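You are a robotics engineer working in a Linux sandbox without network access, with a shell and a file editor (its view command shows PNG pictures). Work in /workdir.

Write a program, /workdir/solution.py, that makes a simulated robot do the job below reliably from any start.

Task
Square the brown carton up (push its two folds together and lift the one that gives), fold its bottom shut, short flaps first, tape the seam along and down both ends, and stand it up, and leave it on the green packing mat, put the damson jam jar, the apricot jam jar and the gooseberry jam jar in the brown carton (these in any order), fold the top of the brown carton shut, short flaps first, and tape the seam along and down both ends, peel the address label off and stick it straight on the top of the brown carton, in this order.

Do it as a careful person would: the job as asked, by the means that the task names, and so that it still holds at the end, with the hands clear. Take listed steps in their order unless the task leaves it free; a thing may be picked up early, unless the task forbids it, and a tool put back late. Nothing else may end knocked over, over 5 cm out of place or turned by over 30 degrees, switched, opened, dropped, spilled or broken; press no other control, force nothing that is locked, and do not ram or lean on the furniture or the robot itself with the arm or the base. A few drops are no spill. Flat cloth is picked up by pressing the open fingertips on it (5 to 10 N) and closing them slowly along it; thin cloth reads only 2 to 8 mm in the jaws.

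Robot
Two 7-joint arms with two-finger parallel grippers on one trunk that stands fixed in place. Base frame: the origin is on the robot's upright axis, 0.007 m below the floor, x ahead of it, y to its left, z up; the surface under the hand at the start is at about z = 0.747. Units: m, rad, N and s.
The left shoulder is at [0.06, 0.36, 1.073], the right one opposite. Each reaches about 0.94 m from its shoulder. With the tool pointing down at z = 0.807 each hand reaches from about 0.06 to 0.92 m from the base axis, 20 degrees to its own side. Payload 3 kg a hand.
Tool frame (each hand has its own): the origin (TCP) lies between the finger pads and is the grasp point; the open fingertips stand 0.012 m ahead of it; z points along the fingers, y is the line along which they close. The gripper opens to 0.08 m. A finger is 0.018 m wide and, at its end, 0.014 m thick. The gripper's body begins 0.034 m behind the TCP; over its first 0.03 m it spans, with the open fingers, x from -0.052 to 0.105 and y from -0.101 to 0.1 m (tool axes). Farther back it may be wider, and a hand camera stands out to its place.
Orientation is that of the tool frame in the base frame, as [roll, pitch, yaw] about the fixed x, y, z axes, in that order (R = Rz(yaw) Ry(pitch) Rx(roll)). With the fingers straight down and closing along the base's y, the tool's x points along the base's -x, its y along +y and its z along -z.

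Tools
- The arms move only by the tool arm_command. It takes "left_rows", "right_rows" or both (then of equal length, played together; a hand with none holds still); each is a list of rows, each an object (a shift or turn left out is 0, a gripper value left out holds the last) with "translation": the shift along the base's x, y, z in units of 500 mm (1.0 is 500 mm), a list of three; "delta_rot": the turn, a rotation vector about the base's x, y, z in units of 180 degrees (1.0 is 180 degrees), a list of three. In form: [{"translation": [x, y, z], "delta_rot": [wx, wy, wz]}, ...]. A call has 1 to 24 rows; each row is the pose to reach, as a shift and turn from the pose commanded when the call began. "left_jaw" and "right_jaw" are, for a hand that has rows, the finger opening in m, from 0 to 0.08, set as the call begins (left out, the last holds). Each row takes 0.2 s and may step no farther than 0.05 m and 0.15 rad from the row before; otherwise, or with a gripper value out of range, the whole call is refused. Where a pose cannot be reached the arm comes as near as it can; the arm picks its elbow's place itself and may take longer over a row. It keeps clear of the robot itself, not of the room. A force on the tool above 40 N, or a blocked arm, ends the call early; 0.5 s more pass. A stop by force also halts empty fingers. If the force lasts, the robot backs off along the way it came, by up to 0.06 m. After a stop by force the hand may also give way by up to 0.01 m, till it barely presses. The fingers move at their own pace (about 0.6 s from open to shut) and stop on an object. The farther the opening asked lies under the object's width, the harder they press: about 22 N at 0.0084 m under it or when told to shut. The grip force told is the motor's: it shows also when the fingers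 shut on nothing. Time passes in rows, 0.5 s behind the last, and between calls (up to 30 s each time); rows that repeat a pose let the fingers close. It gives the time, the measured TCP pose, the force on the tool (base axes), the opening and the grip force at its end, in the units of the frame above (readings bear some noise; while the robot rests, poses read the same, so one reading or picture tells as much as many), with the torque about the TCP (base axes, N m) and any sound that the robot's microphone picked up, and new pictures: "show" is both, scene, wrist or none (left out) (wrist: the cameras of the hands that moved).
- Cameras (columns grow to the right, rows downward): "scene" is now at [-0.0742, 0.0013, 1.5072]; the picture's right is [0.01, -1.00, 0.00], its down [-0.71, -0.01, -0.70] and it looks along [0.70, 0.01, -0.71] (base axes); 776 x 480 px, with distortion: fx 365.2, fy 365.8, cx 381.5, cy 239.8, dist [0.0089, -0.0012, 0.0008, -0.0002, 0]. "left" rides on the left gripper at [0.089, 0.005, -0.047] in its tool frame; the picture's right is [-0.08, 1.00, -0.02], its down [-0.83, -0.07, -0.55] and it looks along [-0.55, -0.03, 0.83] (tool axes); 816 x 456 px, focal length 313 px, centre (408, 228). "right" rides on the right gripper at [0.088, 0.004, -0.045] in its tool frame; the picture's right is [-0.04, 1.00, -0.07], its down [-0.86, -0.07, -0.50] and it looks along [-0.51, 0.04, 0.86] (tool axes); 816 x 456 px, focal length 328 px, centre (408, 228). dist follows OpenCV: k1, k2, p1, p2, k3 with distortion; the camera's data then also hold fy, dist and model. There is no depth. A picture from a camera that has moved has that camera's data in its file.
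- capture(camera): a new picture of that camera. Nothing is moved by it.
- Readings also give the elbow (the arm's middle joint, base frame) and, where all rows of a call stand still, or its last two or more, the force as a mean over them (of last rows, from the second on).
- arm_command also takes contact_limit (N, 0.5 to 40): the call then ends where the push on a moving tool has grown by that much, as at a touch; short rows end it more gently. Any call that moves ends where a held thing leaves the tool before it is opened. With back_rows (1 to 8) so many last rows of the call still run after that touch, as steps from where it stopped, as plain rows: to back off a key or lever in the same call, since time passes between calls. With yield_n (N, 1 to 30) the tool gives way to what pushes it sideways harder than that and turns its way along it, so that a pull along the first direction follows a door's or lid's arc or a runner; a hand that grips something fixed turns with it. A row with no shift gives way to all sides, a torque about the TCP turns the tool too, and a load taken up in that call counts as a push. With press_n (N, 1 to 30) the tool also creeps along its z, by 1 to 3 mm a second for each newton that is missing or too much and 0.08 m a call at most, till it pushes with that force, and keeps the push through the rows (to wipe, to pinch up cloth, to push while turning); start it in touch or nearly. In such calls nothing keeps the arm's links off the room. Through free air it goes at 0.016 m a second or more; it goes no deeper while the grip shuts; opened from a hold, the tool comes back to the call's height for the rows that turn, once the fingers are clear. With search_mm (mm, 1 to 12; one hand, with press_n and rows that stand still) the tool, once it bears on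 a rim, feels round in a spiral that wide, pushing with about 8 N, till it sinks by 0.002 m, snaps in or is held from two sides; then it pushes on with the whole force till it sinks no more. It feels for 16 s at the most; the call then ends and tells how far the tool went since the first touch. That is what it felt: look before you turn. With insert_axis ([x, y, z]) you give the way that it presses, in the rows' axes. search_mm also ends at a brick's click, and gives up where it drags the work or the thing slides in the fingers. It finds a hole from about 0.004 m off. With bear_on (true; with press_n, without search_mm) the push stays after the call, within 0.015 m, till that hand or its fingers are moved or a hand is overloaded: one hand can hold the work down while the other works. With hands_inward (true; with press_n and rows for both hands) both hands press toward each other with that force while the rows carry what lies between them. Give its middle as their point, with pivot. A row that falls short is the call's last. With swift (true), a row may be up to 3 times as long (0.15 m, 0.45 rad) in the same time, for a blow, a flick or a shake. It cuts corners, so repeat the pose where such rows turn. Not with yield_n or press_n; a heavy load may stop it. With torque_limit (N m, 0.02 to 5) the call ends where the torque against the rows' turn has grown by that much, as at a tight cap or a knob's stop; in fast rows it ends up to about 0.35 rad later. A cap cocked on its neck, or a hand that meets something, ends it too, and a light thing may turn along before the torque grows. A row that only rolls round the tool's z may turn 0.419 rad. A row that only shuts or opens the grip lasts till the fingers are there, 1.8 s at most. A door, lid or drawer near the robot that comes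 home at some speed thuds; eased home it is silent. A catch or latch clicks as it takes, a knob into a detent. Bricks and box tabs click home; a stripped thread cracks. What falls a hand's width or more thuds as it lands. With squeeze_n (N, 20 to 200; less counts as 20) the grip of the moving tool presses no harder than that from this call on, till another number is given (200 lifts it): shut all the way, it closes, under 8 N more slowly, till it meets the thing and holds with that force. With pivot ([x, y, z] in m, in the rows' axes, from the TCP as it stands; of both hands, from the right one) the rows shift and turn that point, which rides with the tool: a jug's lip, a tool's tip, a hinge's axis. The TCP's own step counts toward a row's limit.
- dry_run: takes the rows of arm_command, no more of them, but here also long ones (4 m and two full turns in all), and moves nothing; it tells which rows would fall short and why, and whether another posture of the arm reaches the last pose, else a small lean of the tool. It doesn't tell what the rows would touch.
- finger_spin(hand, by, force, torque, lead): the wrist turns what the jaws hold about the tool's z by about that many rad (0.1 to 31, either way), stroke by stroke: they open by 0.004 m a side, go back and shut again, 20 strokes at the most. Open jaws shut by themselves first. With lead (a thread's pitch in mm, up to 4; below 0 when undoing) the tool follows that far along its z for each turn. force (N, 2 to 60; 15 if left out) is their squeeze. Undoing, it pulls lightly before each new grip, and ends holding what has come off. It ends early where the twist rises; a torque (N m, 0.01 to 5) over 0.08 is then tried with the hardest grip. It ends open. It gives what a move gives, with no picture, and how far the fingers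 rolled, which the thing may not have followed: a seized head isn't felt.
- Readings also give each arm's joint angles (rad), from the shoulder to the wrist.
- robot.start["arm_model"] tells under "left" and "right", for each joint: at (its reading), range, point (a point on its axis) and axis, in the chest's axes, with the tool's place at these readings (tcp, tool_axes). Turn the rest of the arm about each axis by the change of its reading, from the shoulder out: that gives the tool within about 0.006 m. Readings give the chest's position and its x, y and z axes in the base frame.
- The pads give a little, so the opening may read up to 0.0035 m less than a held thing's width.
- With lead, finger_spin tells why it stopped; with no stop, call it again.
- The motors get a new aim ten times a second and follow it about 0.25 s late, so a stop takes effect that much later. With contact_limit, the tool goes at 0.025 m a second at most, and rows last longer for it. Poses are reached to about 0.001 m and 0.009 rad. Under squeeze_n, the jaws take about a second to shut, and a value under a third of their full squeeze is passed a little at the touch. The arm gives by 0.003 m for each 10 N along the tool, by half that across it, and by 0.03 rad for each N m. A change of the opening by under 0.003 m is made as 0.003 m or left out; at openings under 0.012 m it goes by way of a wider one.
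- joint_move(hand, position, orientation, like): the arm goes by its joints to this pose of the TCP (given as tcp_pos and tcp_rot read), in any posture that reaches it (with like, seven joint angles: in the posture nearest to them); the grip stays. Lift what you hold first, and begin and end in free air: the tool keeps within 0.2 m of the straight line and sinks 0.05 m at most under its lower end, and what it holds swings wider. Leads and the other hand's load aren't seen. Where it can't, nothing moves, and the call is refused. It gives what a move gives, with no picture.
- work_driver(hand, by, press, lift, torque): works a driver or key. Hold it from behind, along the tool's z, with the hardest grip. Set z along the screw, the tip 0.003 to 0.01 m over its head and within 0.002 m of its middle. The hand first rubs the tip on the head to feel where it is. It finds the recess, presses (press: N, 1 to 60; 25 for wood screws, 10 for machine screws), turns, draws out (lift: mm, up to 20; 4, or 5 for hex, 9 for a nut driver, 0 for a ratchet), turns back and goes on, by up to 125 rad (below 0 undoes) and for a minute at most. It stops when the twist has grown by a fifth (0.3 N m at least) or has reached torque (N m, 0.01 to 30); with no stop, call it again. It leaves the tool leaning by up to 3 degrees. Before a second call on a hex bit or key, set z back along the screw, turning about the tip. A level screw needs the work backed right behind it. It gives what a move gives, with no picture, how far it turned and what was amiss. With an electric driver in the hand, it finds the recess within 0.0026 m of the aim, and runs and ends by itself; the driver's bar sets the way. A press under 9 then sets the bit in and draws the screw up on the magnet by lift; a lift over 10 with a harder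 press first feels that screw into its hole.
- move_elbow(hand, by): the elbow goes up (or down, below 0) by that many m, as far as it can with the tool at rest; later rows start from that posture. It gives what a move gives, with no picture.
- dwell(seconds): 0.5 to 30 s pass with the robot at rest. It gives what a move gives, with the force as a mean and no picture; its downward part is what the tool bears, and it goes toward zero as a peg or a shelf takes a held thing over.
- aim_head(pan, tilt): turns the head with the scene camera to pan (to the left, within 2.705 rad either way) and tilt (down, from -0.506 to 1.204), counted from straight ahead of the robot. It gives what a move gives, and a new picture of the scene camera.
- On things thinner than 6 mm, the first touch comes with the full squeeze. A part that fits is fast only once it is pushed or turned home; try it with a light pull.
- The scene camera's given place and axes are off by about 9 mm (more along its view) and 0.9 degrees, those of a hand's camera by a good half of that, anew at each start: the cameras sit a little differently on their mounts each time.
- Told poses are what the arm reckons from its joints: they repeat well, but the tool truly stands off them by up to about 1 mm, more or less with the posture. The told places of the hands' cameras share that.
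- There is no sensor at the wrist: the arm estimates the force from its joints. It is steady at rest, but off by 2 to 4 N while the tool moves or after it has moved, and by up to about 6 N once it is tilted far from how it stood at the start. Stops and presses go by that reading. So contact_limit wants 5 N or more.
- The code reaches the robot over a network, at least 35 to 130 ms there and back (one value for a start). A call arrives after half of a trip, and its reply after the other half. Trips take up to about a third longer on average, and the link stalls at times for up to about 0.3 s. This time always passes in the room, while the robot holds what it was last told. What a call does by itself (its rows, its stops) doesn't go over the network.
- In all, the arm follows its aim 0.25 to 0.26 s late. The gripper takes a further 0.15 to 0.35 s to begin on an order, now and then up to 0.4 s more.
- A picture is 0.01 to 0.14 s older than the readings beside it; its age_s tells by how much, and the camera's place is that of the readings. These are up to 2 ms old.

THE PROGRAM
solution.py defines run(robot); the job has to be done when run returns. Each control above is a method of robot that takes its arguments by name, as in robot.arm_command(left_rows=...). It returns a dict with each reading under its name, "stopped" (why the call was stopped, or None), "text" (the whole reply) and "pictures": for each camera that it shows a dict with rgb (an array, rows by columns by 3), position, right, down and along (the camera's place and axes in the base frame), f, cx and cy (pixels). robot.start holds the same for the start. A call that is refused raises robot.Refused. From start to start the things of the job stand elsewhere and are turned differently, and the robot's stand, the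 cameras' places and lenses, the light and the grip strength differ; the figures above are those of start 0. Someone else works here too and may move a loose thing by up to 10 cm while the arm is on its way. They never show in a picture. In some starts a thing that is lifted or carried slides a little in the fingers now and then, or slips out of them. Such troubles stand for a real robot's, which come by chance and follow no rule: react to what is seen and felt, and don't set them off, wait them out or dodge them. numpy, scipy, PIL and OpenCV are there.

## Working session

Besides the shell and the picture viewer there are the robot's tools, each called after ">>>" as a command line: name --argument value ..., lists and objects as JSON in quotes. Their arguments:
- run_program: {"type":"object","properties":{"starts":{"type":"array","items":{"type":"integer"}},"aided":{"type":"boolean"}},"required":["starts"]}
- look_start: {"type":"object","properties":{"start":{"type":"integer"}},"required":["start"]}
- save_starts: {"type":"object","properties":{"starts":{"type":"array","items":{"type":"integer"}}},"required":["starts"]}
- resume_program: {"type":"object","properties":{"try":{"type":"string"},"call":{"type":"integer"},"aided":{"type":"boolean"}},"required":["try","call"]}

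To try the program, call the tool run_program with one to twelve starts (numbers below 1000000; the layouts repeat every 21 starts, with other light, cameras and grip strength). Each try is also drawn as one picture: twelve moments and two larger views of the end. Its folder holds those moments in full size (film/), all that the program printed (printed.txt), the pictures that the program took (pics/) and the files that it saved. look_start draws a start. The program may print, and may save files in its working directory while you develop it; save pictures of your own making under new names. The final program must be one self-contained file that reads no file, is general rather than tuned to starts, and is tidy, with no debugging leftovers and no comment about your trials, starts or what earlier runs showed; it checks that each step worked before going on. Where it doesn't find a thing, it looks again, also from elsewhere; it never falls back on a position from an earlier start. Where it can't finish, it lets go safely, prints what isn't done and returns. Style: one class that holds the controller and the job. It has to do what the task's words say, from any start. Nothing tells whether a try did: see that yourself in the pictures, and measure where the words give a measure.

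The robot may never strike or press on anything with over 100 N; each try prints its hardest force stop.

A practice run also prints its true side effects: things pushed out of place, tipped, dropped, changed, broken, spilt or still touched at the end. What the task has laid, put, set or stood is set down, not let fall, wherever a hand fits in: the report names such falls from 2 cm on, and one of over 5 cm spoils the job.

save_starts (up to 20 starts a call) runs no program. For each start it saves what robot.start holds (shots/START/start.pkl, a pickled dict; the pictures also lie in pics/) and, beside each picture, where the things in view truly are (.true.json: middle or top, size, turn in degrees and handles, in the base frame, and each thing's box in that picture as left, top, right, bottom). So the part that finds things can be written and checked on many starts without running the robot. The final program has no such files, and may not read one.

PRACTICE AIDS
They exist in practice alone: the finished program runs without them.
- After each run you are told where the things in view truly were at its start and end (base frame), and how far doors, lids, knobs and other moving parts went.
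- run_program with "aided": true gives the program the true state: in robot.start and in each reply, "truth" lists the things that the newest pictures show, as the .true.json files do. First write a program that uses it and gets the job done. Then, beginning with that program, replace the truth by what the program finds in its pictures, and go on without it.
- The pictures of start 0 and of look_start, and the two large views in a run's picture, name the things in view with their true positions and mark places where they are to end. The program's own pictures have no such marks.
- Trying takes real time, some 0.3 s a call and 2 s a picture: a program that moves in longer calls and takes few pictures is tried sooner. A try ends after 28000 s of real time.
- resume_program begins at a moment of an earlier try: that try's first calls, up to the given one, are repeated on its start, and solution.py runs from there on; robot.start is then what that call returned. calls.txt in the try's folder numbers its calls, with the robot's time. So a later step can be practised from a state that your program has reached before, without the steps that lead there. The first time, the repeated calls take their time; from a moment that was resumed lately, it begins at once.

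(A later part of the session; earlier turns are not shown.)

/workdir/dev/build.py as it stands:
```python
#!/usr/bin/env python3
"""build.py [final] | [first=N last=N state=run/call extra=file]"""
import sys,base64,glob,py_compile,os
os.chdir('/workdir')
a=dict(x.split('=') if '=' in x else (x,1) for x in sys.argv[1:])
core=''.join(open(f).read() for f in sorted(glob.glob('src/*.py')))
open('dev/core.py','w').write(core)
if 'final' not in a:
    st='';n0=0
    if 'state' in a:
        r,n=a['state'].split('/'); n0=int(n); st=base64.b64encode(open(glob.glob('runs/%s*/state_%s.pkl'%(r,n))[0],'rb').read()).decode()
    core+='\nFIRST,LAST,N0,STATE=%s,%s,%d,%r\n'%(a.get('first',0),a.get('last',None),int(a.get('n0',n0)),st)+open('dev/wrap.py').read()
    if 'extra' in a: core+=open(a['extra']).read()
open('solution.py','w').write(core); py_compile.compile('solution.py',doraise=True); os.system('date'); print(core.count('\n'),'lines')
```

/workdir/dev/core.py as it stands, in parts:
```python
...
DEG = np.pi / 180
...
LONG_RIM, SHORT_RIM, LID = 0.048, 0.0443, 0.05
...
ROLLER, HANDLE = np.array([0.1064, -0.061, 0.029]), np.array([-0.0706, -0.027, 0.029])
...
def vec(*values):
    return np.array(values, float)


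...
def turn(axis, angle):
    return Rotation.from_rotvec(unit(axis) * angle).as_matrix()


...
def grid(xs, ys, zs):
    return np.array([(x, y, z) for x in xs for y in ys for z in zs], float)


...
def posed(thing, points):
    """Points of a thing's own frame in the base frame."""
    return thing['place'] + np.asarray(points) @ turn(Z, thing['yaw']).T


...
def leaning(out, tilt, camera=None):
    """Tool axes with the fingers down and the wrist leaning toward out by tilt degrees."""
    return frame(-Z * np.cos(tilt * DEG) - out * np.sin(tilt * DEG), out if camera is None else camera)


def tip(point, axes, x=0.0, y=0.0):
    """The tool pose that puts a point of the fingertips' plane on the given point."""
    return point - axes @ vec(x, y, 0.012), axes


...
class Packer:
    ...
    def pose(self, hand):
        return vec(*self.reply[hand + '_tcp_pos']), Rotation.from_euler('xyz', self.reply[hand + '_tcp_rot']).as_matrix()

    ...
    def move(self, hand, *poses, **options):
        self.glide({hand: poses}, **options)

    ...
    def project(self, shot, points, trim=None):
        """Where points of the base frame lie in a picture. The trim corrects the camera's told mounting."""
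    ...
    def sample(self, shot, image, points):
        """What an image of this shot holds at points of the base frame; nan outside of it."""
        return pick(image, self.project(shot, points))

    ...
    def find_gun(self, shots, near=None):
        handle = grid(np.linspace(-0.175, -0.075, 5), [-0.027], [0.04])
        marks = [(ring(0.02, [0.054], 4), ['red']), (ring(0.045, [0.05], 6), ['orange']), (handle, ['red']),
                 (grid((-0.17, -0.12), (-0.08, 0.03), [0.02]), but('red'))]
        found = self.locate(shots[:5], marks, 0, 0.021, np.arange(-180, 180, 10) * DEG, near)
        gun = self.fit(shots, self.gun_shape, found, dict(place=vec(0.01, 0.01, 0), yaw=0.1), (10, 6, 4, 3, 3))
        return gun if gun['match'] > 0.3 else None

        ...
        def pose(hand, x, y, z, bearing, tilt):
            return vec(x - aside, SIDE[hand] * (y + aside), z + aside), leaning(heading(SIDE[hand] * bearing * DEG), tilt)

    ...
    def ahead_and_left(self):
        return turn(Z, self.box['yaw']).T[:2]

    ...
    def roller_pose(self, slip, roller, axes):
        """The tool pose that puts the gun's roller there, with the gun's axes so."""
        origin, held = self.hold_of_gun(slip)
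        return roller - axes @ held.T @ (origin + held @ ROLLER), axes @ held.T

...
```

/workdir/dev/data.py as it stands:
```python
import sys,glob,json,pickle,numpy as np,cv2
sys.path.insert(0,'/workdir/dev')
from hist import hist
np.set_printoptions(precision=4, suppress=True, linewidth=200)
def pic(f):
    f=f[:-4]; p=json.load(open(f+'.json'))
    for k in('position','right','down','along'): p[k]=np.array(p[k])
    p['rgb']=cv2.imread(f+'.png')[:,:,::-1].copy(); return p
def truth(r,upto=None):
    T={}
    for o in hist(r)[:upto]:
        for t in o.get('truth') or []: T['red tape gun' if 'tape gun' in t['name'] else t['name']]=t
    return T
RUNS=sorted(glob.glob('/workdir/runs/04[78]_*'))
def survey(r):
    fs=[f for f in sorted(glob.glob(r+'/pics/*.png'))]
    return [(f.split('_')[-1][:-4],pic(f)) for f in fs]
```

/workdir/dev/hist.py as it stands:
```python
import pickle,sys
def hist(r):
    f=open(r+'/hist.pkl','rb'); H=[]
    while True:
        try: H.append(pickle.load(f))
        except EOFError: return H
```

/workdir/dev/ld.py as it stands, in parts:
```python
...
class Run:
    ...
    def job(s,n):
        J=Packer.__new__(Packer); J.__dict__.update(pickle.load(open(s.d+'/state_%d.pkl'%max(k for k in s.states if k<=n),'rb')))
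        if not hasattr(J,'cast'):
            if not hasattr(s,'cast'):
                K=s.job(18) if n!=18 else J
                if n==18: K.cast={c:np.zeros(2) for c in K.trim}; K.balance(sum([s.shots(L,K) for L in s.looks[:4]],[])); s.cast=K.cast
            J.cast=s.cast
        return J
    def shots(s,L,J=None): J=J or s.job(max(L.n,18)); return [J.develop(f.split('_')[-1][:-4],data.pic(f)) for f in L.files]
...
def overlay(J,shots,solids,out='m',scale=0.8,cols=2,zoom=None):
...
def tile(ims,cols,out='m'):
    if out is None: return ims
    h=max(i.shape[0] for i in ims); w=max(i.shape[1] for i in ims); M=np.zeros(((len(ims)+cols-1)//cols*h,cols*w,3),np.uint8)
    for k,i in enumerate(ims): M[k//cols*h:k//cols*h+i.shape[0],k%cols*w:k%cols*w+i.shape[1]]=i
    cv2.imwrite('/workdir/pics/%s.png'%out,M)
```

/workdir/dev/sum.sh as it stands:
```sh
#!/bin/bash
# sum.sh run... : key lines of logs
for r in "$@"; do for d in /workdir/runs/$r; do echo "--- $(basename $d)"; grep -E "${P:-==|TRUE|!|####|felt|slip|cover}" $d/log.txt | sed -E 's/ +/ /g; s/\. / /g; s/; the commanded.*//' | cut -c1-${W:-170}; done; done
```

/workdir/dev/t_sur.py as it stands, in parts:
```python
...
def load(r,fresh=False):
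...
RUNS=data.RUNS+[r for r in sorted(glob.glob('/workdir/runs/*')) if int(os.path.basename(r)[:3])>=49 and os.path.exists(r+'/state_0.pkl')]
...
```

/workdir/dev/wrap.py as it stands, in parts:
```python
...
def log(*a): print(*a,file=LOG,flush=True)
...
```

View /workdir/pics/m.png

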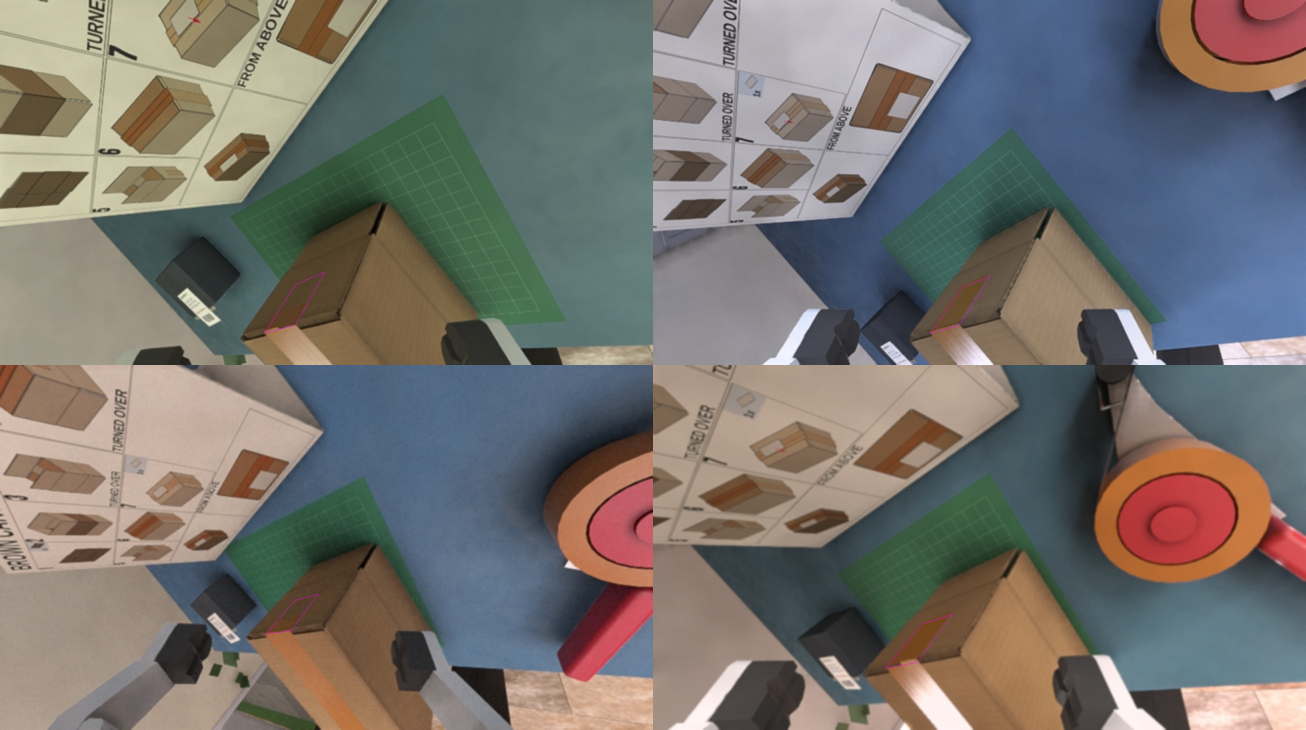

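```bash
cd /workdir/dev && python - <<'E'
from ld import *
for r in ('050_start0','052_start0','052_start14','052_start20','052_start5'):
    R=Run(r); H=R.H
    idx=[i for i,o in enumerate(H) if o['who'].startswith('roll') and H[i-1]['who'].startswith('lay_tape') and H[i+1]['who'].startswith('roll') and H[i-2]['who'].startswith('lay') and H[i-3]['who'].startswith('lay')]
    for i in idx[:2]:
        print(r)
        for o in H[i-1:i+2]:
            print('  ',o['n'],np.array(o['right_tcp_pos']),np.array(o['right_wrist_force']),np.array(o['right_moment']),o['right_grip_width'],o['right_gripper_force'],np.array(o['left_wrist_force']),o['text'].count('rip,')+o['text'].count('heard: rip'))
E
grep slip ../runs/052_*/log.txt
```

```text
050_start0
   228 [ 0.82  -0.056  1.038] [-1.8 -0.2 -6.5] [ 0.12  0.28 -0.14] 0.022 22.2 [ 0.4 -0.7 15.2] 0
   229 [ 0.799 -0.059  1.037] [ 3.5 -0.3 -4.5] [ 0.06 -0.48 -0.09] 0.0223 21.5 [ 0.5 -0.6 15.4] 0
   230 [ 0.779 -0.058  1.107] [ 0.5  0.4 -1.6] [ 0.   -0.13 -0.42] 0.022 22.5 [ 0.4 -0.2 15.7] 1
050_start0
   275 [ 0.821 -0.056  1.037] [-0.7  1.4 -4.8] [ 0.02  0.09 -0.09] 0.022 21.9 [-1.7  0.9 15. ] 0
   276 [ 0.799 -0.058  1.037] [ 3.2  1.1 -3.4] [-0.18 -0.74 -0.26] 0.0223 22.2 [-1.2  0.5 14.8] 0
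   277 [ 0.78  -0.058  1.107] [ 2.   1.1 -2. ] [ 0.1  -0.19 -0.12] 0.022 22.4 [-0.4  0.6 14.8] 3
052_start0
   208 [ 0.819 -0.057  1.038] [-1.2 -1.1 -5.1] [ 0.04  0.1  -0.29] 0.022 22.2 [-0.6  0.  14.9] 0
   209 [ 0.818 -0.057  1.035] [ 3.6  0.5 -4.4] [-0.04 -0.36 -0.34] 0.022 22.3 [-1.3  0.8 15.5] 0
   210 [ 0.806 -0.058  1.098] [ 0.7  1.9 -2.3] [ 0.22 -0.22 -0.22] 0.022 22.4 [-0.5  0.3 15.1] 1
052_start0
   260 [ 0.819 -0.058  1.039] [-1.3 -0.4 -4.2] [-0.11  0.04 -0.12] 0.022 22.4 [-1.3  0.4 13. ] 0
   261 [ 0.819 -0.059  1.035] [ 1.9  1.5 -4.9] [-0.04 -0.55 -0.21] 0.022 21.9 [-1.8  0.8 13.1] 0
   262 [ 0.806 -0.059  1.099] [ 1.4 -0.5 -1.3] [ 0.   -0.25 -0.19] 0.022 22.1 [-1.1  0.2 12.8] 1
052_start14
   235 [ 0.82  -0.07   1.037] [-4.9 -0.6 -5.1] [-0.44 -0.13 -0.77] 0.022 41.8 [-2.3 -1.   9.8] 0
   236 [ 0.819 -0.071  1.035] [-0.9 -1.1 -4.5] [-0.42 -0.75 -0.67] 0.022 41.5 [-2.7 -0.5 10.4] 0
   237 [ 0.806 -0.07   1.099] [-1.3 -0.3 -0.5] [-0.46 -0.64 -0.7 ] 0.022 41.7 [-2.6 -1.2 10.2] 3
052_start14
   287 [ 0.839 -0.058  1.037] [-4.6 -1.1 -4.3] [-0.47 -0.15 -0.61] 0.022 41.6 [-3.   0.6 10.6] 0
   288 [ 0.84  -0.059  1.035] [-0.8 -1.7 -4.8] [-0.28 -0.86 -0.8 ] 0.022 41.8 [-3.6  1.1 11. ] 0
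   289 [ 0.827 -0.06   1.098] [-1.2 -0.3 -0.6] [-0.34 -0.59 -0.58] 0.022 41.8 [-3.   0.5  9.7] 3
052_start20
   207 [ 0.82  -0.052  1.037] [-2.3  1.9 -3.9] [-0.01  0.22 -0.36] 0.022 20.9 [-1.2 -1.7 14. ] 0
   208 [ 0.82  -0.052  1.034] [ 1.8  0.9 -3.1] [-0.05 -0.38 -0.3 ] 0.022 20.8 [-1.  -1.8 13.9] 0
   209 [ 0.808 -0.053  1.097] [ 2.1  2.8 -2.1] [-0.04 -0.12 -0.22] 0.022 20.8 [-1.  -1.8 13.9] 1
052_start20
   259 [ 0.82  -0.054  1.036] [-1.7  2.1 -2.4] [-0.21  0.3  -0.15] 0.022 20.9 [-3.3  3.3 13. ] 0
   260 [ 0.82  -0.054  1.032] [ 2.4  1.7 -4.4] [-0.05 -0.36 -0.11] 0.022 20.9 [-2.9  3.3 12.8] 0
   261 [ 0.806 -0.054  1.096] [ 1.3  1.1 -1.3] [-0.14 -0.05 -0.07] 0.0223 21.1 [-4.1  3.7 13.4] 1
052_start5
   215 [ 0.819 -0.018  1.026] [ 0.1  2.6 -4.1] [-0.27  0.1  -0.2 ] 0.0219 33.0 [-3.1 -2.3 12.9] 0
   216 [ 0.819 -0.019  1.024] [ 4.3  2.9 -4.8] [-0.11 -0.47  0.02] 0.0219 32.7 [-2.  -2.9 12.7] 0
   217 [ 0.807 -0.019  1.087] [ 5.3  2.7 -1.9] [-0.13 -0.39 -0.02] 0.0222 33.0 [-1.5 -3.1 12. ] 3
../runs/052_start0/log.txt:   slip [0.002 0.    0.022]
../runs/052_start0/log.txt:   slip [ 0.002 -0.     0.025]
../runs/052_start0/log.txt:   slip [0.002 0.    0.019]
../runs/052_start14/log.txt:   slip [ 0.     0.    -0.006]
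../runs/052_start14/log.txt:   slip [ 0.001  0.    -0.005]
../runs/052_start20/log.txt:   slip [ 0.001 -0.001  0.027]
../runs/052_start20/log.txt:   slip [ 0.001 -0.     0.019]
../runs/052_start20/log.txt:   slip [ 0.001 -0.     0.019]
../runs/052_start5/log.txt:   slip [0.001 0.001 0.003]
```

```bash
cd /workdir && sed -E 's/ +/ /g; s/\. / /g; s/; the commanded.*//' runs/052_start14/log.txt | awk '($1>=229 && $1<=262)||($1>=293 && $1<=302)||/TRUE/&&0' | cut -c1-150 | grep -v "wait<look"; P='==|TRUE' W=130 dev/sum.sh 052_start14; sed -E 's/ +/ /g; s/\. / /g' runs/052_start14/log.txt | awk '($1>=76 && $1<=81)' | cut -c1-250
```

```text
229 t356 swing<lay_tape:249 L[ 0.603 -0.076 1.041] F[-1 1 0] w0.0800 
233 t360 lay_tape<tape:1074 L[ 0.603 -0.077 0.977] F[-1 -1 0] w0.0700 
234 t362 lay_tape<tape:1075 L[ 0.602 -0.078 0.93 ] F[-3 0 11] w0.0435 
235 t366 lay_tape<tape:1076 R[ 0.82 -0.07 1.037] F[-5 -1 -5] w0.0220 
236 t368 roll<lay_tape:1068 R[ 0.819 -0.071 1.035] F[-1 -1 -4] w0.0220 
237 t373 roll<lay_tape:1068 R[ 0.806 -0.07 1.099] F[-1 0 0] w0.0220 ! heard: rip, rip, rip 
238 t376 roll<lay_tape:1068 R[ 0.779 -0.071 1.105] F[-2 -1 -1] w0.0220 
239 t381 roll<lay_tape:1068 R[ 0.684 -0.074 1.107] F[-3 0 4] w0.0220 ! heard: rip, rip, rip 
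240 t382 roll<lay_tape:1068 R[ 0.665 -0.075 1.107] F[-4 -1 4] w0.0220 ! heard: rip 
241 t386 lay_tape<tape:1081 L[ 0.714 -0.02 0.961] F[-1 2 0] w0.0798 
242 t388 lay_tape<tape:1083 L[ 0.715 -0.025 0.93 ] F[-4 4 12] w0.0798 
243 t393 roll<lay_tape:1068 R[ 0.575 -0.078 1.104] F[-4 0 4] w0.0220 ! heard: rip, rip, rip, rip 
244 t396 roll<lay_tape:1068 R[ 0.528 -0.08 1.1 ] F[-5 0 -4] w0.0220 ! heard: rip 
245 t401 roll<lay_tape:1068 R[ 0.415 -0.084 1.023] F[-5 -1 -4] w0.0220 
246 t402 roll<lay_tape:1068 R[ 0.424 -0.083 1.024] F[-12 -2 0] w0.0220 ! heard: rip 
247 t405 roll<lay_tape:1068 R[ 0.422 -0.083 0.981] F[-22 -2 13] w0.0255 
248 t411 roll<lay_tape:1068 R[ 0.442 -0.275 1.108] F[-5 -1 -5] w0.0220 ! heard: snap 
249 t411 roll<lay_tape:1068 R[ 0.446 -0.283 1.115] F[-5 0 -4] w0.0220 
250 t413 lay_tape<tape:1089 L[0.672 0.032 1.063] F[-1 0 0] w0.0798 
251 t417 return_gun<act:1046 R[ 0.779 -0.38 0.927] F[-2 0 -4] w0.0220 
252 t419 return_gun<act:1047 R[ 0.824 -0.379 0.806] F[-2 0 -4] w0.0220 
253 t421 return_gun<act:1048 R[ 0.824 -0.379 0.777] F[-1 0 -3] w0.0220 
254 t422 grip<return_gun:193 R[ 0.824 -0.379 0.777] F[-1 0 0] w0.0500 
255 t425 return_gun<act:1050 R[ 0.773 -0.381 0.946] F[-1 -1 -1] w0.0500 
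256 t426 swing<stand_by:249 L[0.656 0.164 1.087] F[-1 -1 0] w0.0798 
257 t429 swing<stand_by:249 R[ 0.656 -0.315 1.088] F[-2 -1 -1] w0.0500 
258 t430 inspect<inspect:651 L[0.656 0.165 1.088] F[0 0 0] w0.0798 R[ 0.656 -0.315 1.088] F[-2 -1 -1] w0.0800 
262 == inspect inverted [ 0.697 -0.074 0.867] yaw 6.2 ang 89.9 [90 90 90 90 -1 0 1 0.] match 0.76
293 t493 lay_tape<tape:1081 L[ 0.731 -0.016 0.961] F[-3 2 -2] w0.0798 
294 t495 lay_tape<tape:1083 L[ 0.732 -0.021 0.93 ] F[-4 4 12] w0.0798 
295 t500 roll<lay_tape:1068 R[ 0.596 -0.085 1.104] F[-4 0 2] w0.0220 ! heard: rip, rip, rip, rip 
296 t504 roll<lay_tape:1068 R[ 0.549 -0.089 1.099] F[-5 -1 -5] w0.0220 ! heard: rip 
297 t508 roll<lay_tape:1068 R[ 0.437 -0.101 1.023] F[-5 0 -3] w0.0220 
298 t509 roll<lay_tape:1068 R[ 0.447 -0.1 1.023] F[-10 -1 -4] w0.0220 ! heard: rip 
299 t512 roll<lay_tape:1068 R[ 0.447 -0.1 0.976] F[-9 0 -2] w0.0220 ! heard: rip 
300 t518 roll<lay_tape:1068 R[ 0.478 -0.29 1.109] F[-5 0 -5] w0.0220 ! heard: snap 
301 t518 roll<lay_tape:1068 R[ 0.482 -0.297 1.115] F[-6 1 -5] w0.0220 
302 t520 lay_tape<tape:1089 L[0.684 0.033 1.062] F[-1 -1 -1] w0.0798 
--- 052_start14
18 == survey lying [0.749 0.145 0.748] yaw -81.7 ang 2.0 [0 0 0 0 0 0 0 0.] match 0.66
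 TRUE err [0.5 0.6 0.6] rpy [ 0.1 -0.1 -81.8] ang 2.0 [ 0 0 0 -0 nan nan 0 -0.]
64 == inspect lying [0.75 0.145 0.748] yaw -81.7 ang 2.0 [1 0 0 0 1 0 0 1.] match 0.78
 TRUE err [1 0.4 0.7] rpy [ 0 -0 -81.8] ang 2.0 [ 0 0 0 -0 0 nan 0 -0.]
91 == inspect lying [ 0.649 -0.003 0.748] yaw 12.0 ang 1.6 [1 1 1 0 1 1 1 1.] match 0.82
 TRUE err [0.4 0.1 0.7] rpy [ 0 0 11.7] ang 2.0 [ 0 0 0 -0 0 0 0 -0.]
112 == inspect lying [0.666 0.001 0.748] yaw -1.8 ang 1.6 [1 1 1 1 0 1 1 1.] match 0.79
 TRUE err [0.8 0.5 0.7] rpy [ 0 -0 -1.8] ang 2.0 [ 0 0 0 -0 nan 0 0 -0.]
147 == inspect lying [ 0.663 -0.045 0.748] yaw -2.0 ang 91.5 [0 0 1 0 0 0 1 1.] match 0.72
 TRUE err [0.8 0.1 0.7] rpy [-0 -0 -2.] ang 91.5 [nan 0 0 -0 nan 0 0 -0.]
164 == inspect inverted [ 0.663 -0.066 0.867] yaw 90.4 ang 84.1 [ 0 1 1 1 1 -1 1 0.] match 0.72
 TRUE err [ 1 -0.4 0.8] rpy [ 0.1 0 90.1] ang 84.4 [ 0 0 -0 -0 nan 0 nan -0.]
182 == inspect inverted [ 0.662 -0.065 0.867] yaw 90.1 ang 89.6 [-0 90 0 94 1 -1 2 -0.] match 0.81
 TRUE err [ 0.5 -0 0.8] rpy [-0 0 89.9] ang 89.7 [ 0 89 -0 93 nan 0 nan -0.]
198 == inspect inverted [ 0.676 -0.075 0.867] yaw 1.7 ang 90.0 [ 1 90 1 94 1 -0 0 0.] match 0.70
 TRUE err [ 0.1 -0.1 1 ] rpy [-0.1 -0 1.7] ang 89.8 [ 0 89 -0 93 nan nan 0 nan]
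214 == inspect inverted [ 0.676 -0.075 0.867] yaw 2.0 ang 89.8 [54 90 53 94 1 0 -0 0.] match 0.81
 TRUE err [0.4 0.5 0.9] rpy [0.1 0 1.7] ang 89.6 [53 89 53 93 nan nan 1 nan]
262 == inspect inverted [ 0.697 -0.074 0.867] yaw 6.2 ang 89.9 [90 90 90 90 -1 0 1 0.] match 0.76
 TRUE err [ 0.2 -0.1 1 ] rpy [0 0 6.1] ang 89.8 [90 90 90 93 -1 nan nan nan]
314 == inspect inverted [ 0.697 -0.075 0.867] yaw 6.2 ang 89.9 [90 90 90 90 -1 0 1 0.] match 0.76
 TRUE err [ 0.3 -0.2 0.9] rpy [0 0.1 6 ] ang 89.8 [90 90 90 93 -1 nan nan -0.]
338 == inspect on end [ 0.7 -0.075 0.851] yaw 7.2 ang 89.6 [90 90 90 90 -1 -0 1 1.] match 0.79
 TRUE err [0.7 0.3 0.4] rpy [0.2 0 7 ] ang 89.8 [90 90 90 92 -1 nan 1 -0.]
355 == inspect upright [ 0.682 -0.073 0.798] yaw -0.4 ang 89.5 [90 90 90 90 -0 -0 2 0.] match 0.72
 TRUE err [-0.2 0.6 1 ] rpy [ -0.1 0 179.7] ang 89.8 [90 nan nan nan -1 0 1 -0.]
371 == inspect upright [ 0.71 -0.075 0.798] yaw -0.3 ang 89.6 [90 90 90 90 1 -0 3 1.] match 0.83
 TRUE err [0 0.6 0.9] rpy [ -0 0.1 179.6] ang 89.8 [90 nan nan 91 -1 0 1 -0.]
387 == inspect upright [ 0.709 -0.076 0.798] yaw -0.1 ang 89.9 [ 89 90 89 90 -61 0 -58 0.] match 0.80
 TRUE err [0.2 0.5 0.9] rpy [ 0 0 179.9] ang 89.8 [ nan nan 90 91 -58 0 -60 -0.]
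406 == inspect upright [ 0.709 -0.076 0.798] yaw -0.0 ang 89.9 [ 89 90 89 90 -61 0 -59 -61.] match 0.83
 TRUE err [ 0.3 -0 1 ] rpy [ 0.1 0 179.9] ang 89.8 [ nan nan 90 nan -58 -60 -60 -0.]
76 t111 touch<drag:207 L[0.69 0.136 0.772] F[-4 1 9] w0.0800 
77 t116 drag<act:801 L[ 0.684 -0.042 0.772] F[ 3 -1 6] w0.0798 
78 t122 drag<act:801 L[ 0.684 -0.041 0.772] F[2 0 7] w0.0798 
79 t123 drag<act:801 L[ 0.664 -0.061 0.772] F[1 2 7] w0.0798 
80 t124 drag<act:803 L[ 0.662 -0.061 0.877] F[-1 -1 1] w0.0800 ! left hand out of reach, approached as far as the arm can: row 3 (row 3: the arm would meet the other arm; short by 0.01 m and 0.0 rad) 
80 !! SNAG out of reach
81 t125 grip<let_go:193 L[ 0.663 -0.061 0.878] F[-2 -1 1] w0.0800 
```

```bash
cd /workdir/dev && python - <<'E'
from ld import *
from t_sur import load,RUNS
c=[]
for r in RUNS[:25]:
    J,sh,T=load(r); g=J.find_gun(sh); p=posed(g,ROLLER)
    for s in sh:
        u=J.project(s,p)
        if s.camera=='right' and 30<u[0]<790 and 30<u[1]<400:
            d=s.place-p; c.append((np.hypot(*d[:2])/d[2],J,s,g))
c.sort(key=lambda a:a[0]); ims=[]
for a,J,s,g in c[:6]:
    print(a,(s.place-g['place'])@turn(Z,g['yaw'])-ROLLER)
    P=posed(g,grid(ROLLER[0]+np.arange(-0.06,0.03,0.0002)[:450],ROLLER[1]+np.arange(0.05,-0.025,-0.0002)[:375],[0.054])).reshape(450,375,3)
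    im=np.uint8(255*(np.nan_to_num(J.sample(s,s.rgb,P)).clip(0,255)/255)**0.6).transpose(1,0,2)[...,::-1].copy()
    cv2.circle(im,(300,250),60,(255,0,255),1); ims.append(im)
tile(ims,3)
E
```

```text
0.7690887679111474 [-0.258  0.03   0.338]
1.0389778938899008 [-0.325  0.096  0.326]
1.1001596024661235 [-0.352 -0.174  0.357]
1.1046457482197465 [-0.353 -0.166  0.353]
1.153690298517766 [-0.404  0.137  0.37 ]
1.1694760504284785 [-0.405  0.144  0.368]
```

View /workdir/pics/m.png

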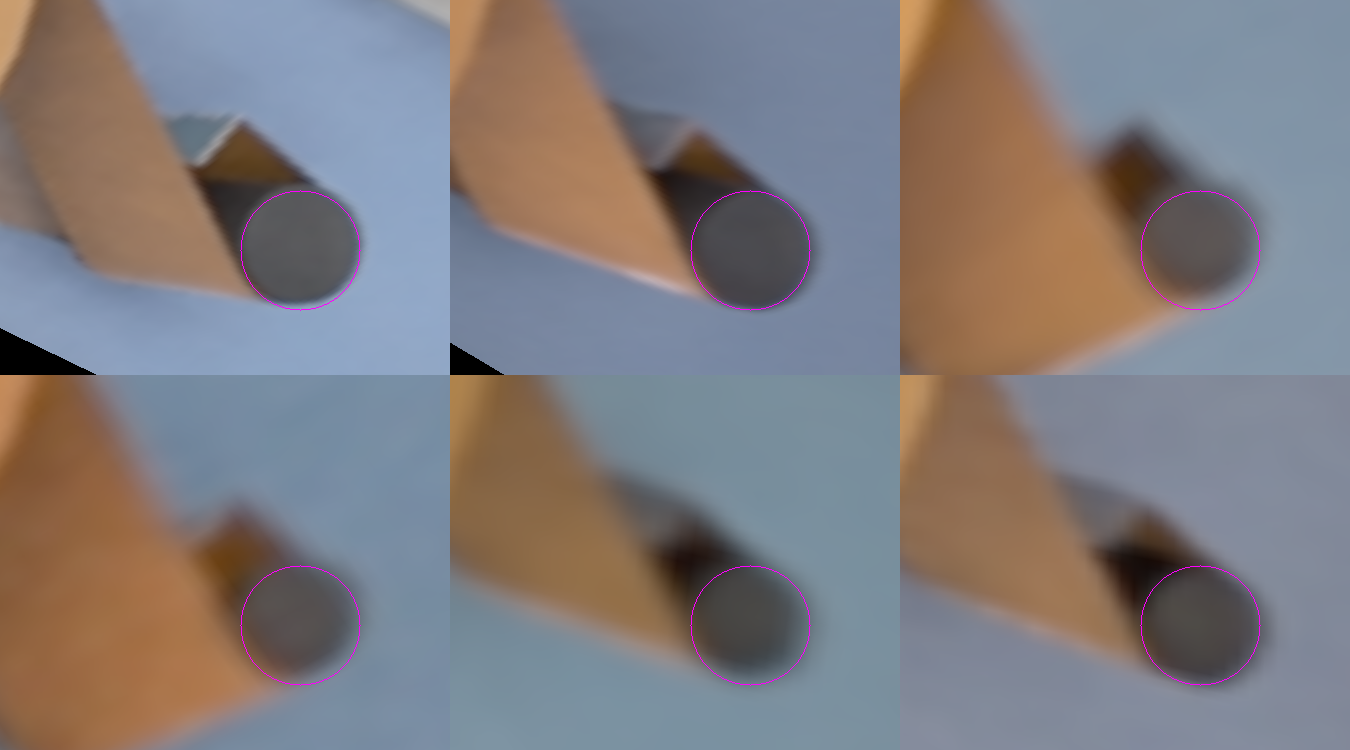

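```bash
cd /workdir/dev && cat > x2.py <<'E'

def custom(d):
    ahead,left=d.ahead_and_left(); top=d.box['place']+LID*Z; slip=vec(0.002,0,0.022)
    def gun(along,height,pitch,aside=0.0):
        nose=ahead*np.cos(pitch*DEG)-Z*np.sin(pitch*DEG)
        return d.roller_pose(slip,top+along*ahead+height*Z-aside*left,np.column_stack([nose,np.cross(nose,left),-left]))
    def go(*st,step=0.004):
        d.move('right',*[gun(*s) for s in st],step=step,swivel=0.06); o=d.reply
        return '%.2f %.1f %s%s|'%(o['right_moment'][1],o['right_grip_width']*1000,np.round(o['right_wrist_force'])[::2].astype(int),' '+o['text'].split('heard:')[1].split('\n')[0] if 'heard:' in o['text'] else '')
    for x,p in ((0.108,90),(0.104,90),(0.1,90),(0.096,92),(0.106,100),(0.102,100)):
        out=[go((0.125,-0.044,p)),go((x,-0.044,p)),go((x,-0.025,p),step=0.003),go((x,-0.006,p),step=0.003)]
        out.append(go((0.13,-0.006,p),(0.13,0,85,0.13),(0.13,0,85),step=0.02))
        log('TRY',x,p,*out)
    x,p=0.1,92
    log('TRY',go((0.125,-0.044,p)),go((x,-0.044,p)),go((x,-0.006,p),(0.104,0.003,86),(0.1,0.007,80),step=0.003),go((0.01,0.007,79)),go((-0.01,0.007,79)))
    def holder(along, aside, height, tilt=42, bearing=28):
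        out = turn(Z, -bearing * DEG) @ -ahead
        return tip(top + along * ahead + aside * left + height * Z, leaning(out, tilt), 0.0085)
    d.move('left', holder(-0.08, 0, 0.04), holder(-0.06, 0.1, 0.05, 30, 70), holder(0.04, 0.055, 0.03, 25, 90),jaw=0.08, step=0.02)
    d.aim['left']=d.pose('left'); d.move('left', holder(0.04, 0.05, -0.008, 25, 90), step=0.006)
    log('TRY',go((-0.01, 0.0055, 79), (-0.1, 0.0085, 65)),go((-0.1035, 0.016, 65), (-0.11, 0.016, 30), (-0.124, 0.012, 30), (-0.124, -0.012, 30), step=0.008))
    for x,p,h in ((0.11,38,-0.012),(0.107,38,-0.012),(0.108,43,-0.012),(0.108,38,-0.007),(0.108,38,-0.004),(0.11,30,-0.012)):
        out=[go((-0.125,h,p)),go((-x,h,p)),go((-x,-0.028,p),step=0.003),go((-x,-0.046,p),step=0.003)]
        out.append(go((-0.135,-0.04,p),(-0.135,0,p,0.13),(-0.135,0,p),step=0.02))
        log('TRY',x,p,h,*out)
E
python build.py state=052_start0/187 n0=208 extra=dev/x2.py
```

```text
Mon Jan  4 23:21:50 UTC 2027
1424 lines
```

>>> resume_program --try "052_start0" --call 208 --aided true

```text
start 0: the program crashed; ended at 398 s after 25 calls; force stops 0; side effects: jam carton back bottom is still touched; jam carton front bottom is still touched; jam gun is still touched; picture: runs/053_start0/film.png
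truly, at the start (base frame, m): brown carton middle [0.743, -0.018, 0.749], turned -99.0 degrees; green packing mat top [0.713, -0.044, 0.747], turned -95.0 degrees; damson jam jar middle [0.518, -0.104, 0.779], turned 65.0 degrees; brown carton inside top [0.701, -0.011, 0.82], turned -99.0 degrees; apricot jam jar middle [0.553, -0.331, 0.779], turned 151.0 degrees; gooseberry jam jar middle [0.771, -0.297, 0.779], turned -94.0 degrees; address label middle [0.778, 0.288, 0.822], turned -85.0 degrees; brown carton right bottom flap middle [0.636, -0.173, 0.751], turned to -0.0 degrees (shut 90.0, open 0.0); brown carton back bottom flap middle [0.637, -0.142, 0.757], turned to 0.0 degrees (shut 90.0, open 0.0); brown carton right wall middle [0.715, -0.186, 0.751], turned to 2.0 degrees (shut 90.0, open 0.0); brown carton back wall middle [0.72, -0.156, 0.757], turned to 178.0 degrees (shut 90.0, open 0.0); brown carton left bottom flap middle [0.669, 0.025, 0.755], turned to 0.0 degrees (shut 90.0, open 0.0); label feeder middle [0.818, 0.292, 0.784], turned -85.0 degrees; brown carton front bottom flap middle [0.66, -0.004, 0.749], turned to 0.0 degrees (shut 90.0, open 0.0); brown carton left wall middle [0.748, 0.012, 0.755], turned to 2.0 degrees (shut 90.0, open 0.0); brown carton back top flap middle [0.803, -0.17, 0.757], turned to 0.0 degrees (shut 90.0, open 0.0)
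truly, at the end (base frame, m): brown carton middle [0.674, 0.013, 0.866], turned -178.0 degrees; green packing mat top [0.713, -0.044, 0.747], turned -95.0 degrees; damson jam jar middle [0.52, -0.645, 0.779], turned 65.0 degrees; brown carton inside top [0.676, -0.059, 0.908], turned -178.0 degrees; gooseberry jam jar middle [0.68, -0.659, 0.779], turned -94.0 degrees; address label middle [0.778, 0.288, 0.822], turned -85.0 degrees; brown carton right bottom flap middle [0.609, -0.061, 0.909], turned to 91.4 degrees (shut 90.0, open 0.0); red tape gun middle [0.855, -0.057, 1.021], turned -167.0 degrees; brown carton right wall middle [0.573, -0.062, 0.866], turned to 88.9 degrees (shut 90.0, open 0.0); brown carton back bottom flap middle [0.675, -0.095, 0.914], turned to 90.4 degrees (shut 90.0, open 0.0); brown carton front bottom flap middle [0.675, -0.023, 0.914], turned to 90.4 degrees (shut 90.0, open 0.0); brown carton back wall middle [0.676, -0.131, 0.866], turned to 91.1 degrees (shut 90.0, open 0.0); brown carton left bottom flap middle [0.741, -0.056, 0.909], turned to 91.1 degrees (shut 90.0, open 0.0); brown carton right top flap middle [0.573, -0.062, 0.786], turned to 0.2 degrees (shut 90.0, open 0.0); brown carton back top flap middle [0.676, -0.131, 0.782], turned to -0.3 degrees (shut 90.0, open 0.0); brown carton front top flap middle [0.674, 0.012, 0.782], turned to 2.1 degrees (shut 90.0, open 0.0)
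truly, parts that move: brown carton right bottom flap turns from 90 (shut) to 0 (open) degrees: -0 at the start, -0 to 151.3 on the way, 91.4 at the end; brown carton back bottom flap turns from 90 (shut) to 0 (open) degrees: 0 at the start, -0.4 to 90.4 on the way, 90.4 at the end; brown carton right wall turns from 90 (shut) to 0 (open) degrees: 2 at the start, 2 to 135 on the way, 88.9 at the end; brown carton back wall turns from 90 (shut) to 0 (open) degrees: 178 at the start, 45 to 178 on the way, 91.1 at the end; brown carton left bottom flap turns from 90 (shut) to 0 (open) degrees: 0 at the start, 0 to 151.1 on the way, 91.1 at the end; brown carton front bottom flap turns from 90 (shut) to 0 (open) degrees: 0 at the start, 0 to 90.4 on the way, 90.4 at the end; brown carton left wall turns from 90 (shut) to 0 (open) degrees: 2 at the start, 2 to 135 on the way, 89 at the end; brown carton back top flap turns from 90 (shut) to 0 (open) degrees: 0 at the start, -0.6 to 0.4 on the way, -0.3 at the end
Traceback (most recent call last):
  File "solution.py", line 1397, in run
    if 'custom' in globals(): custom(d)
                              ~~~~~~^^^
  File "solution.py", line 1411, in custom
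    out.append(go((0.13,-0.006,p),(0.13,0,85,0.13),(0.13,0,85),step=0.02))
               ~~^^^^^^^^^^^^^^^^^^^^^^^^^^^^^^^^^^^^^^^^^^^^^^^^^^^^^^^^
  File "solution.py", line 1407, in go
    d.move('right',*[gun(*s) for s in st],step=step,swivel=0.06); o=d.reply
    ~~~~~~^^^^^^^^^^^^^^^^^^^^^^^^^^^^^^^^^^^^^^^^^^^^^^^^^^^^^^
  File "solution.py", line 184, in move
    self.glide({hand: poses}, **options)
    ~~~~~~~~~~^^^^^^^^^^^^^^^^^^^^^^^^^^
  File "solution.py", line 162, in glide
    self.order(self.robot.arm_command, {hand: path[:first + 24][-1] for hand, path in paths.items()}, options)
    ~~~~~~~~~~^^^^^^^^^^^^^^^^^^^^^^^^^^^^^^^^^^^^^^^^^^^^^^^^^^^^^^^^^^^^^^^^^^^^^^^^^^^^^^^^^^^^^^^^^^^^^^^^
  File "solution.py", line 181, in order
    raise InterruptedError('out of reach')
InterruptedError: out of reach
```

```bash
cd /workdir; grep TRY runs/053_start0/log.txt; cd dev; python - <<'E'
from ld import *
ims=[]
for r,ns in (('052_start14',(410,)),('052_start5',(345,))):
    R=Run(r); print([(L.n,L.who) for L in R.looks if L.n>320][:22])
    for L in [L for L in R.looks if L.n>=ns[0] and L.who in('home_in','jar_is_in')][:(1 if '14' in r else 2)]:
        J=R.job(L.n); sh=R.shots(L,J); ims+=overlay(J,sh,[],out=None,scale=0.7)
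tile(ims,2)
E
```

```text
TRY 0.108 90 0.10 22.0 [-1 -4]| -0.18 22.0 [ 2 -6]  rip| -0.31 22.0 [ 2 -5]| -0.43 22.0 [ 1 -5]| 0.40 22.0 [-1 -4]  snap|
TRY 0.104 90 0.10 22.0 [-1 -6]| -0.49 22.3 [ 4 -5]  rip| -0.29 22.6 [ 3 -5]  rip| -0.40 22.6 [ 3 -4]  rip| 0.12 22.0 [-1 -6]  snap|
TRY 0.1 90 0.19 22.0 [-1 -4]| -0.62 22.6 [ 4 -2]  rip| -0.45 22.9 [ 3 -5]  rip| -0.46 22.9 [ 1 -4]| 0.29 22.0 [ 0 -5]  snap|
TRY 0.096 92 0.10 22.0 [-1 -5]| -0.71 23.2 [ 4 -5]  rip| -0.55 23.2 [ 2 -4]  rip| -0.53 23.2 [ 2 -5]  rip| 0.04 22.0 [-1 -3]  snap|
[(325, 'check_unmoved'), (338, 'inspect'), (343, 'check_unmoved'), (355, 'inspect'), (359, 'check_unmoved'), (371, 'inspect'), (376, 'check_unmoved'), (387, 'inspect'), (391, 'check_unmoved'), (406, 'inspect'), (411, 'home_in'), (422, 'tour'), (426, 'tour'), (430, 'tour'), (434, 'tour'), (439, 'home_in'), (450, 'tour'), (454, 'tour'), (458, 'tour'), (462, 'tour'), (467, 'home_in'), (478, 'tour')]
[(323, 'home_in'), (334, 'tour'), (338, 'tour'), (342, 'tour'), (346, 'tour'), (351, 'home_in'), (366, 'jar_is_in'), (373, 'inspect'), (378, 'home_in'), (392, 'jar_is_in'), (397, 'home_in'), (403, 'home_in'), (414, 'tour'), (418, 'tour'), (422, 'tour'), (426, 'tour'), (431, 'home_in'), (437, 'home_in'), (448, 'tour'), (452, 'tour'), (456, 'tour'), (460, 'tour')]
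```

View /workdir/pics/m.png

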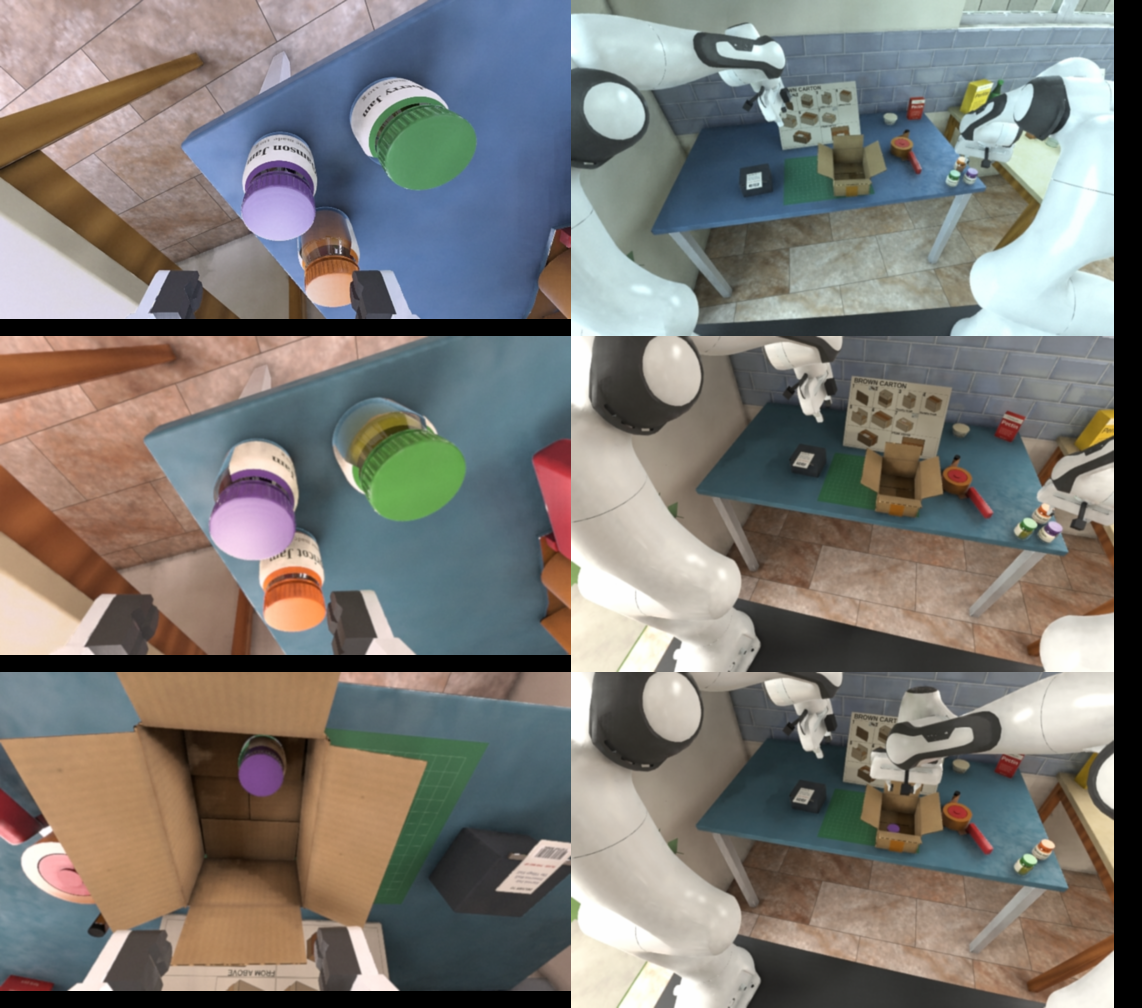

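```bash
cd /workdir/dev && grep "out of reach" ../runs/053_start0/log.txt | cut -c1-330 | head -3; sed -i 's/for x,p in ((0.108,90).*/for x,p in ((0.1,92),(0.098,90),(0.094,90),(0.1,88)):/' x2.py && python build.py state=052_start0/187 n0=208 extra=dev/x2.py
```

```text
229 t392 go<custom:1407 R[ 0.847 -0.056  1.066] F[ 0  1 -6] w0.0220 ! right hand out of reach, approached as far as the arm can: row 11 (row 11: the arm is stretched; short by 0.003 m and 0.017 rad) 
230 t394 go<custom:1407 R[ 0.845 -0.057  1.049] F[ 3 -1 -6] w0.0220 ! right hand out of reach, approached as far as the arm can: row 5 (row 5: the arm is stretched; short by 0.004 m and 0.017 rad) 
231 t395 go<custom:1407 R[ 0.843 -0.057  1.054] F[ 2 -1 -5] w0.0226 ! right hand out of reach, approached as far as the arm can: row 3 (row 3: the arm is stretched; short by 0.004 m and 0.017 rad) heard: rip 
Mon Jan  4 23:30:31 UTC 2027
1424 lines
```

>>> resume_program --try "052_start0" --call 208

```text
start 0: the program ran to its end; ended at 494 s after 61 calls; force stops 0; side effects: jam carton front bottom is still touched; jam gun is still touched; picture: runs/054_start0/film.png
truly, at the start (base frame, m): brown carton middle [0.743, -0.018, 0.749], turned -99.0 degrees; green packing mat top [0.713, -0.044, 0.747], turned -95.0 degrees; damson jam jar middle [0.518, -0.104, 0.779], turned 65.0 degrees; brown carton inside top [0.701, -0.011, 0.82], turned -99.0 degrees; apricot jam jar middle [0.553, -0.331, 0.779], turned 151.0 degrees; gooseberry jam jar middle [0.771, -0.297, 0.779], turned -94.0 degrees; address label middle [0.778, 0.288, 0.822], turned -85.0 degrees; brown carton right bottom flap middle [0.636, -0.173, 0.751], turned to -0.0 degrees (shut 90.0, open 0.0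); brown carton back bottom flap middle [0.637, -0.142, 0.757], turned to 0.0 degrees (shut 90.0, open 0.0); brown carton right wall middle [0.715, -0.186, 0.751], turned to 2.0 degrees (shut 90.0, open 0.0); brown carton back wall middle [0.72, -0.156, 0.757], turned to 178.0 degrees (shut 90.0, open 0.0); brown carton left bottom flap middle [0.669, 0.025, 0.755], turned to 0.0 degrees (shut 90.0, open 0.0); label feeder middle [0.818, 0.292, 0.784], turned -85.0 degrees; brown carton front bottom flap middle [0.66, -0.004, 0.749], turned to 0.0 degrees (shut 90.0, open 0.0); brown carton left wall middle [0.748, 0.012, 0.755], turned to 2.0 degrees (shut 90.0, open 0.0); brown carton back top flap middle [0.803, -0.17, 0.757], turned to 0.0 degrees (shut 90.0, open 0.0)
truly, at the end (base frame, m): brown carton middle [0.674, 0.008, 0.866], turned -178.0 degrees; damson jam jar middle [0.52, -0.645, 0.779], turned 65.0 degrees; brown carton inside top [0.677, -0.064, 0.908], turned -178.0 degrees; apricot jam jar middle [0.6, -0.652, 0.779], turned 151.0 degrees; gooseberry jam jar middle [0.68, -0.659, 0.779], turned -94.0 degrees; address label middle [0.778, 0.288, 0.822], turned -85.0 degrees; brown carton front bottom flap middle [0.675, -0.028, 0.914], turned to 90.4 degrees (shut 90.0, open 0.0); red tape gun middle [0.448, -0.073, 1.024], turned -4.0 degrees; brown carton back bottom flap middle [0.675, -0.1, 0.914], turned to 90.3 degrees (shut 90.0, open 0.0); brown carton right bottom flap middle [0.609, -0.067, 0.909], turned to 91.4 degrees (shut 90.0, open 0.0); brown carton back wall middle [0.677, -0.136, 0.866], turned to 91.1 degrees (shut 90.0, open 0.0); brown carton front top flap middle [0.674, 0.009, 0.782], turned to -2.0 degrees (shut 90.0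, open 0.0); brown carton right wall middle [0.574, -0.068, 0.866], turned to 88.9 degrees (shut 90.0, open 0.0); brown carton right top flap middle [0.574, -0.067, 0.786], turned to 0.2 degrees (shut 90.0, open 0.0); leaflet middle [1.016, -0.114, 0.88], turned -80.0 degrees; label feeder middle [0.818, 0.292, 0.784], turned -85.0 degrees
truly, parts that move: brown carton right bottom flap turns from 90 (shut) to 0 (open) degrees: -0 at the start, -0 to 91.8 on the way, 91.4 at the end; brown carton back bottom flap turns from 90 (shut) to 0 (open) degrees: 0 at the start, 0 to 90.4 on the way, 90.3 at the end; brown carton right wall turns from 90 (shut) to 0 (open) degrees: 2 at the start, 2 to 89 on the way, 88.9 at the end; brown carton back wall turns from 90 (shut) to 0 (open) degrees: 178 at the start, 91 to 178 on the way, 91.1 at the end; brown carton left bottom flap turns from 90 (shut) to 0 (open) degrees: 0 at the start, 0 to 0 on the way, 0 at the end; brown carton front bottom flap turns from 90 (shut) to 0 (open) degrees: 0 at the start, 0 to 90.5 on the way, 90.4 at the end; brown carton left wall turns from 90 (shut) to 0 (open) degrees: 2 at the start, 2 to 2 on the way, 2 at the end; brown carton back top flap turns from 90 (shut) to 0 (open) degrees: 0 at the start, -0.6 to 4.4 on the way, 3.6 at the end
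```

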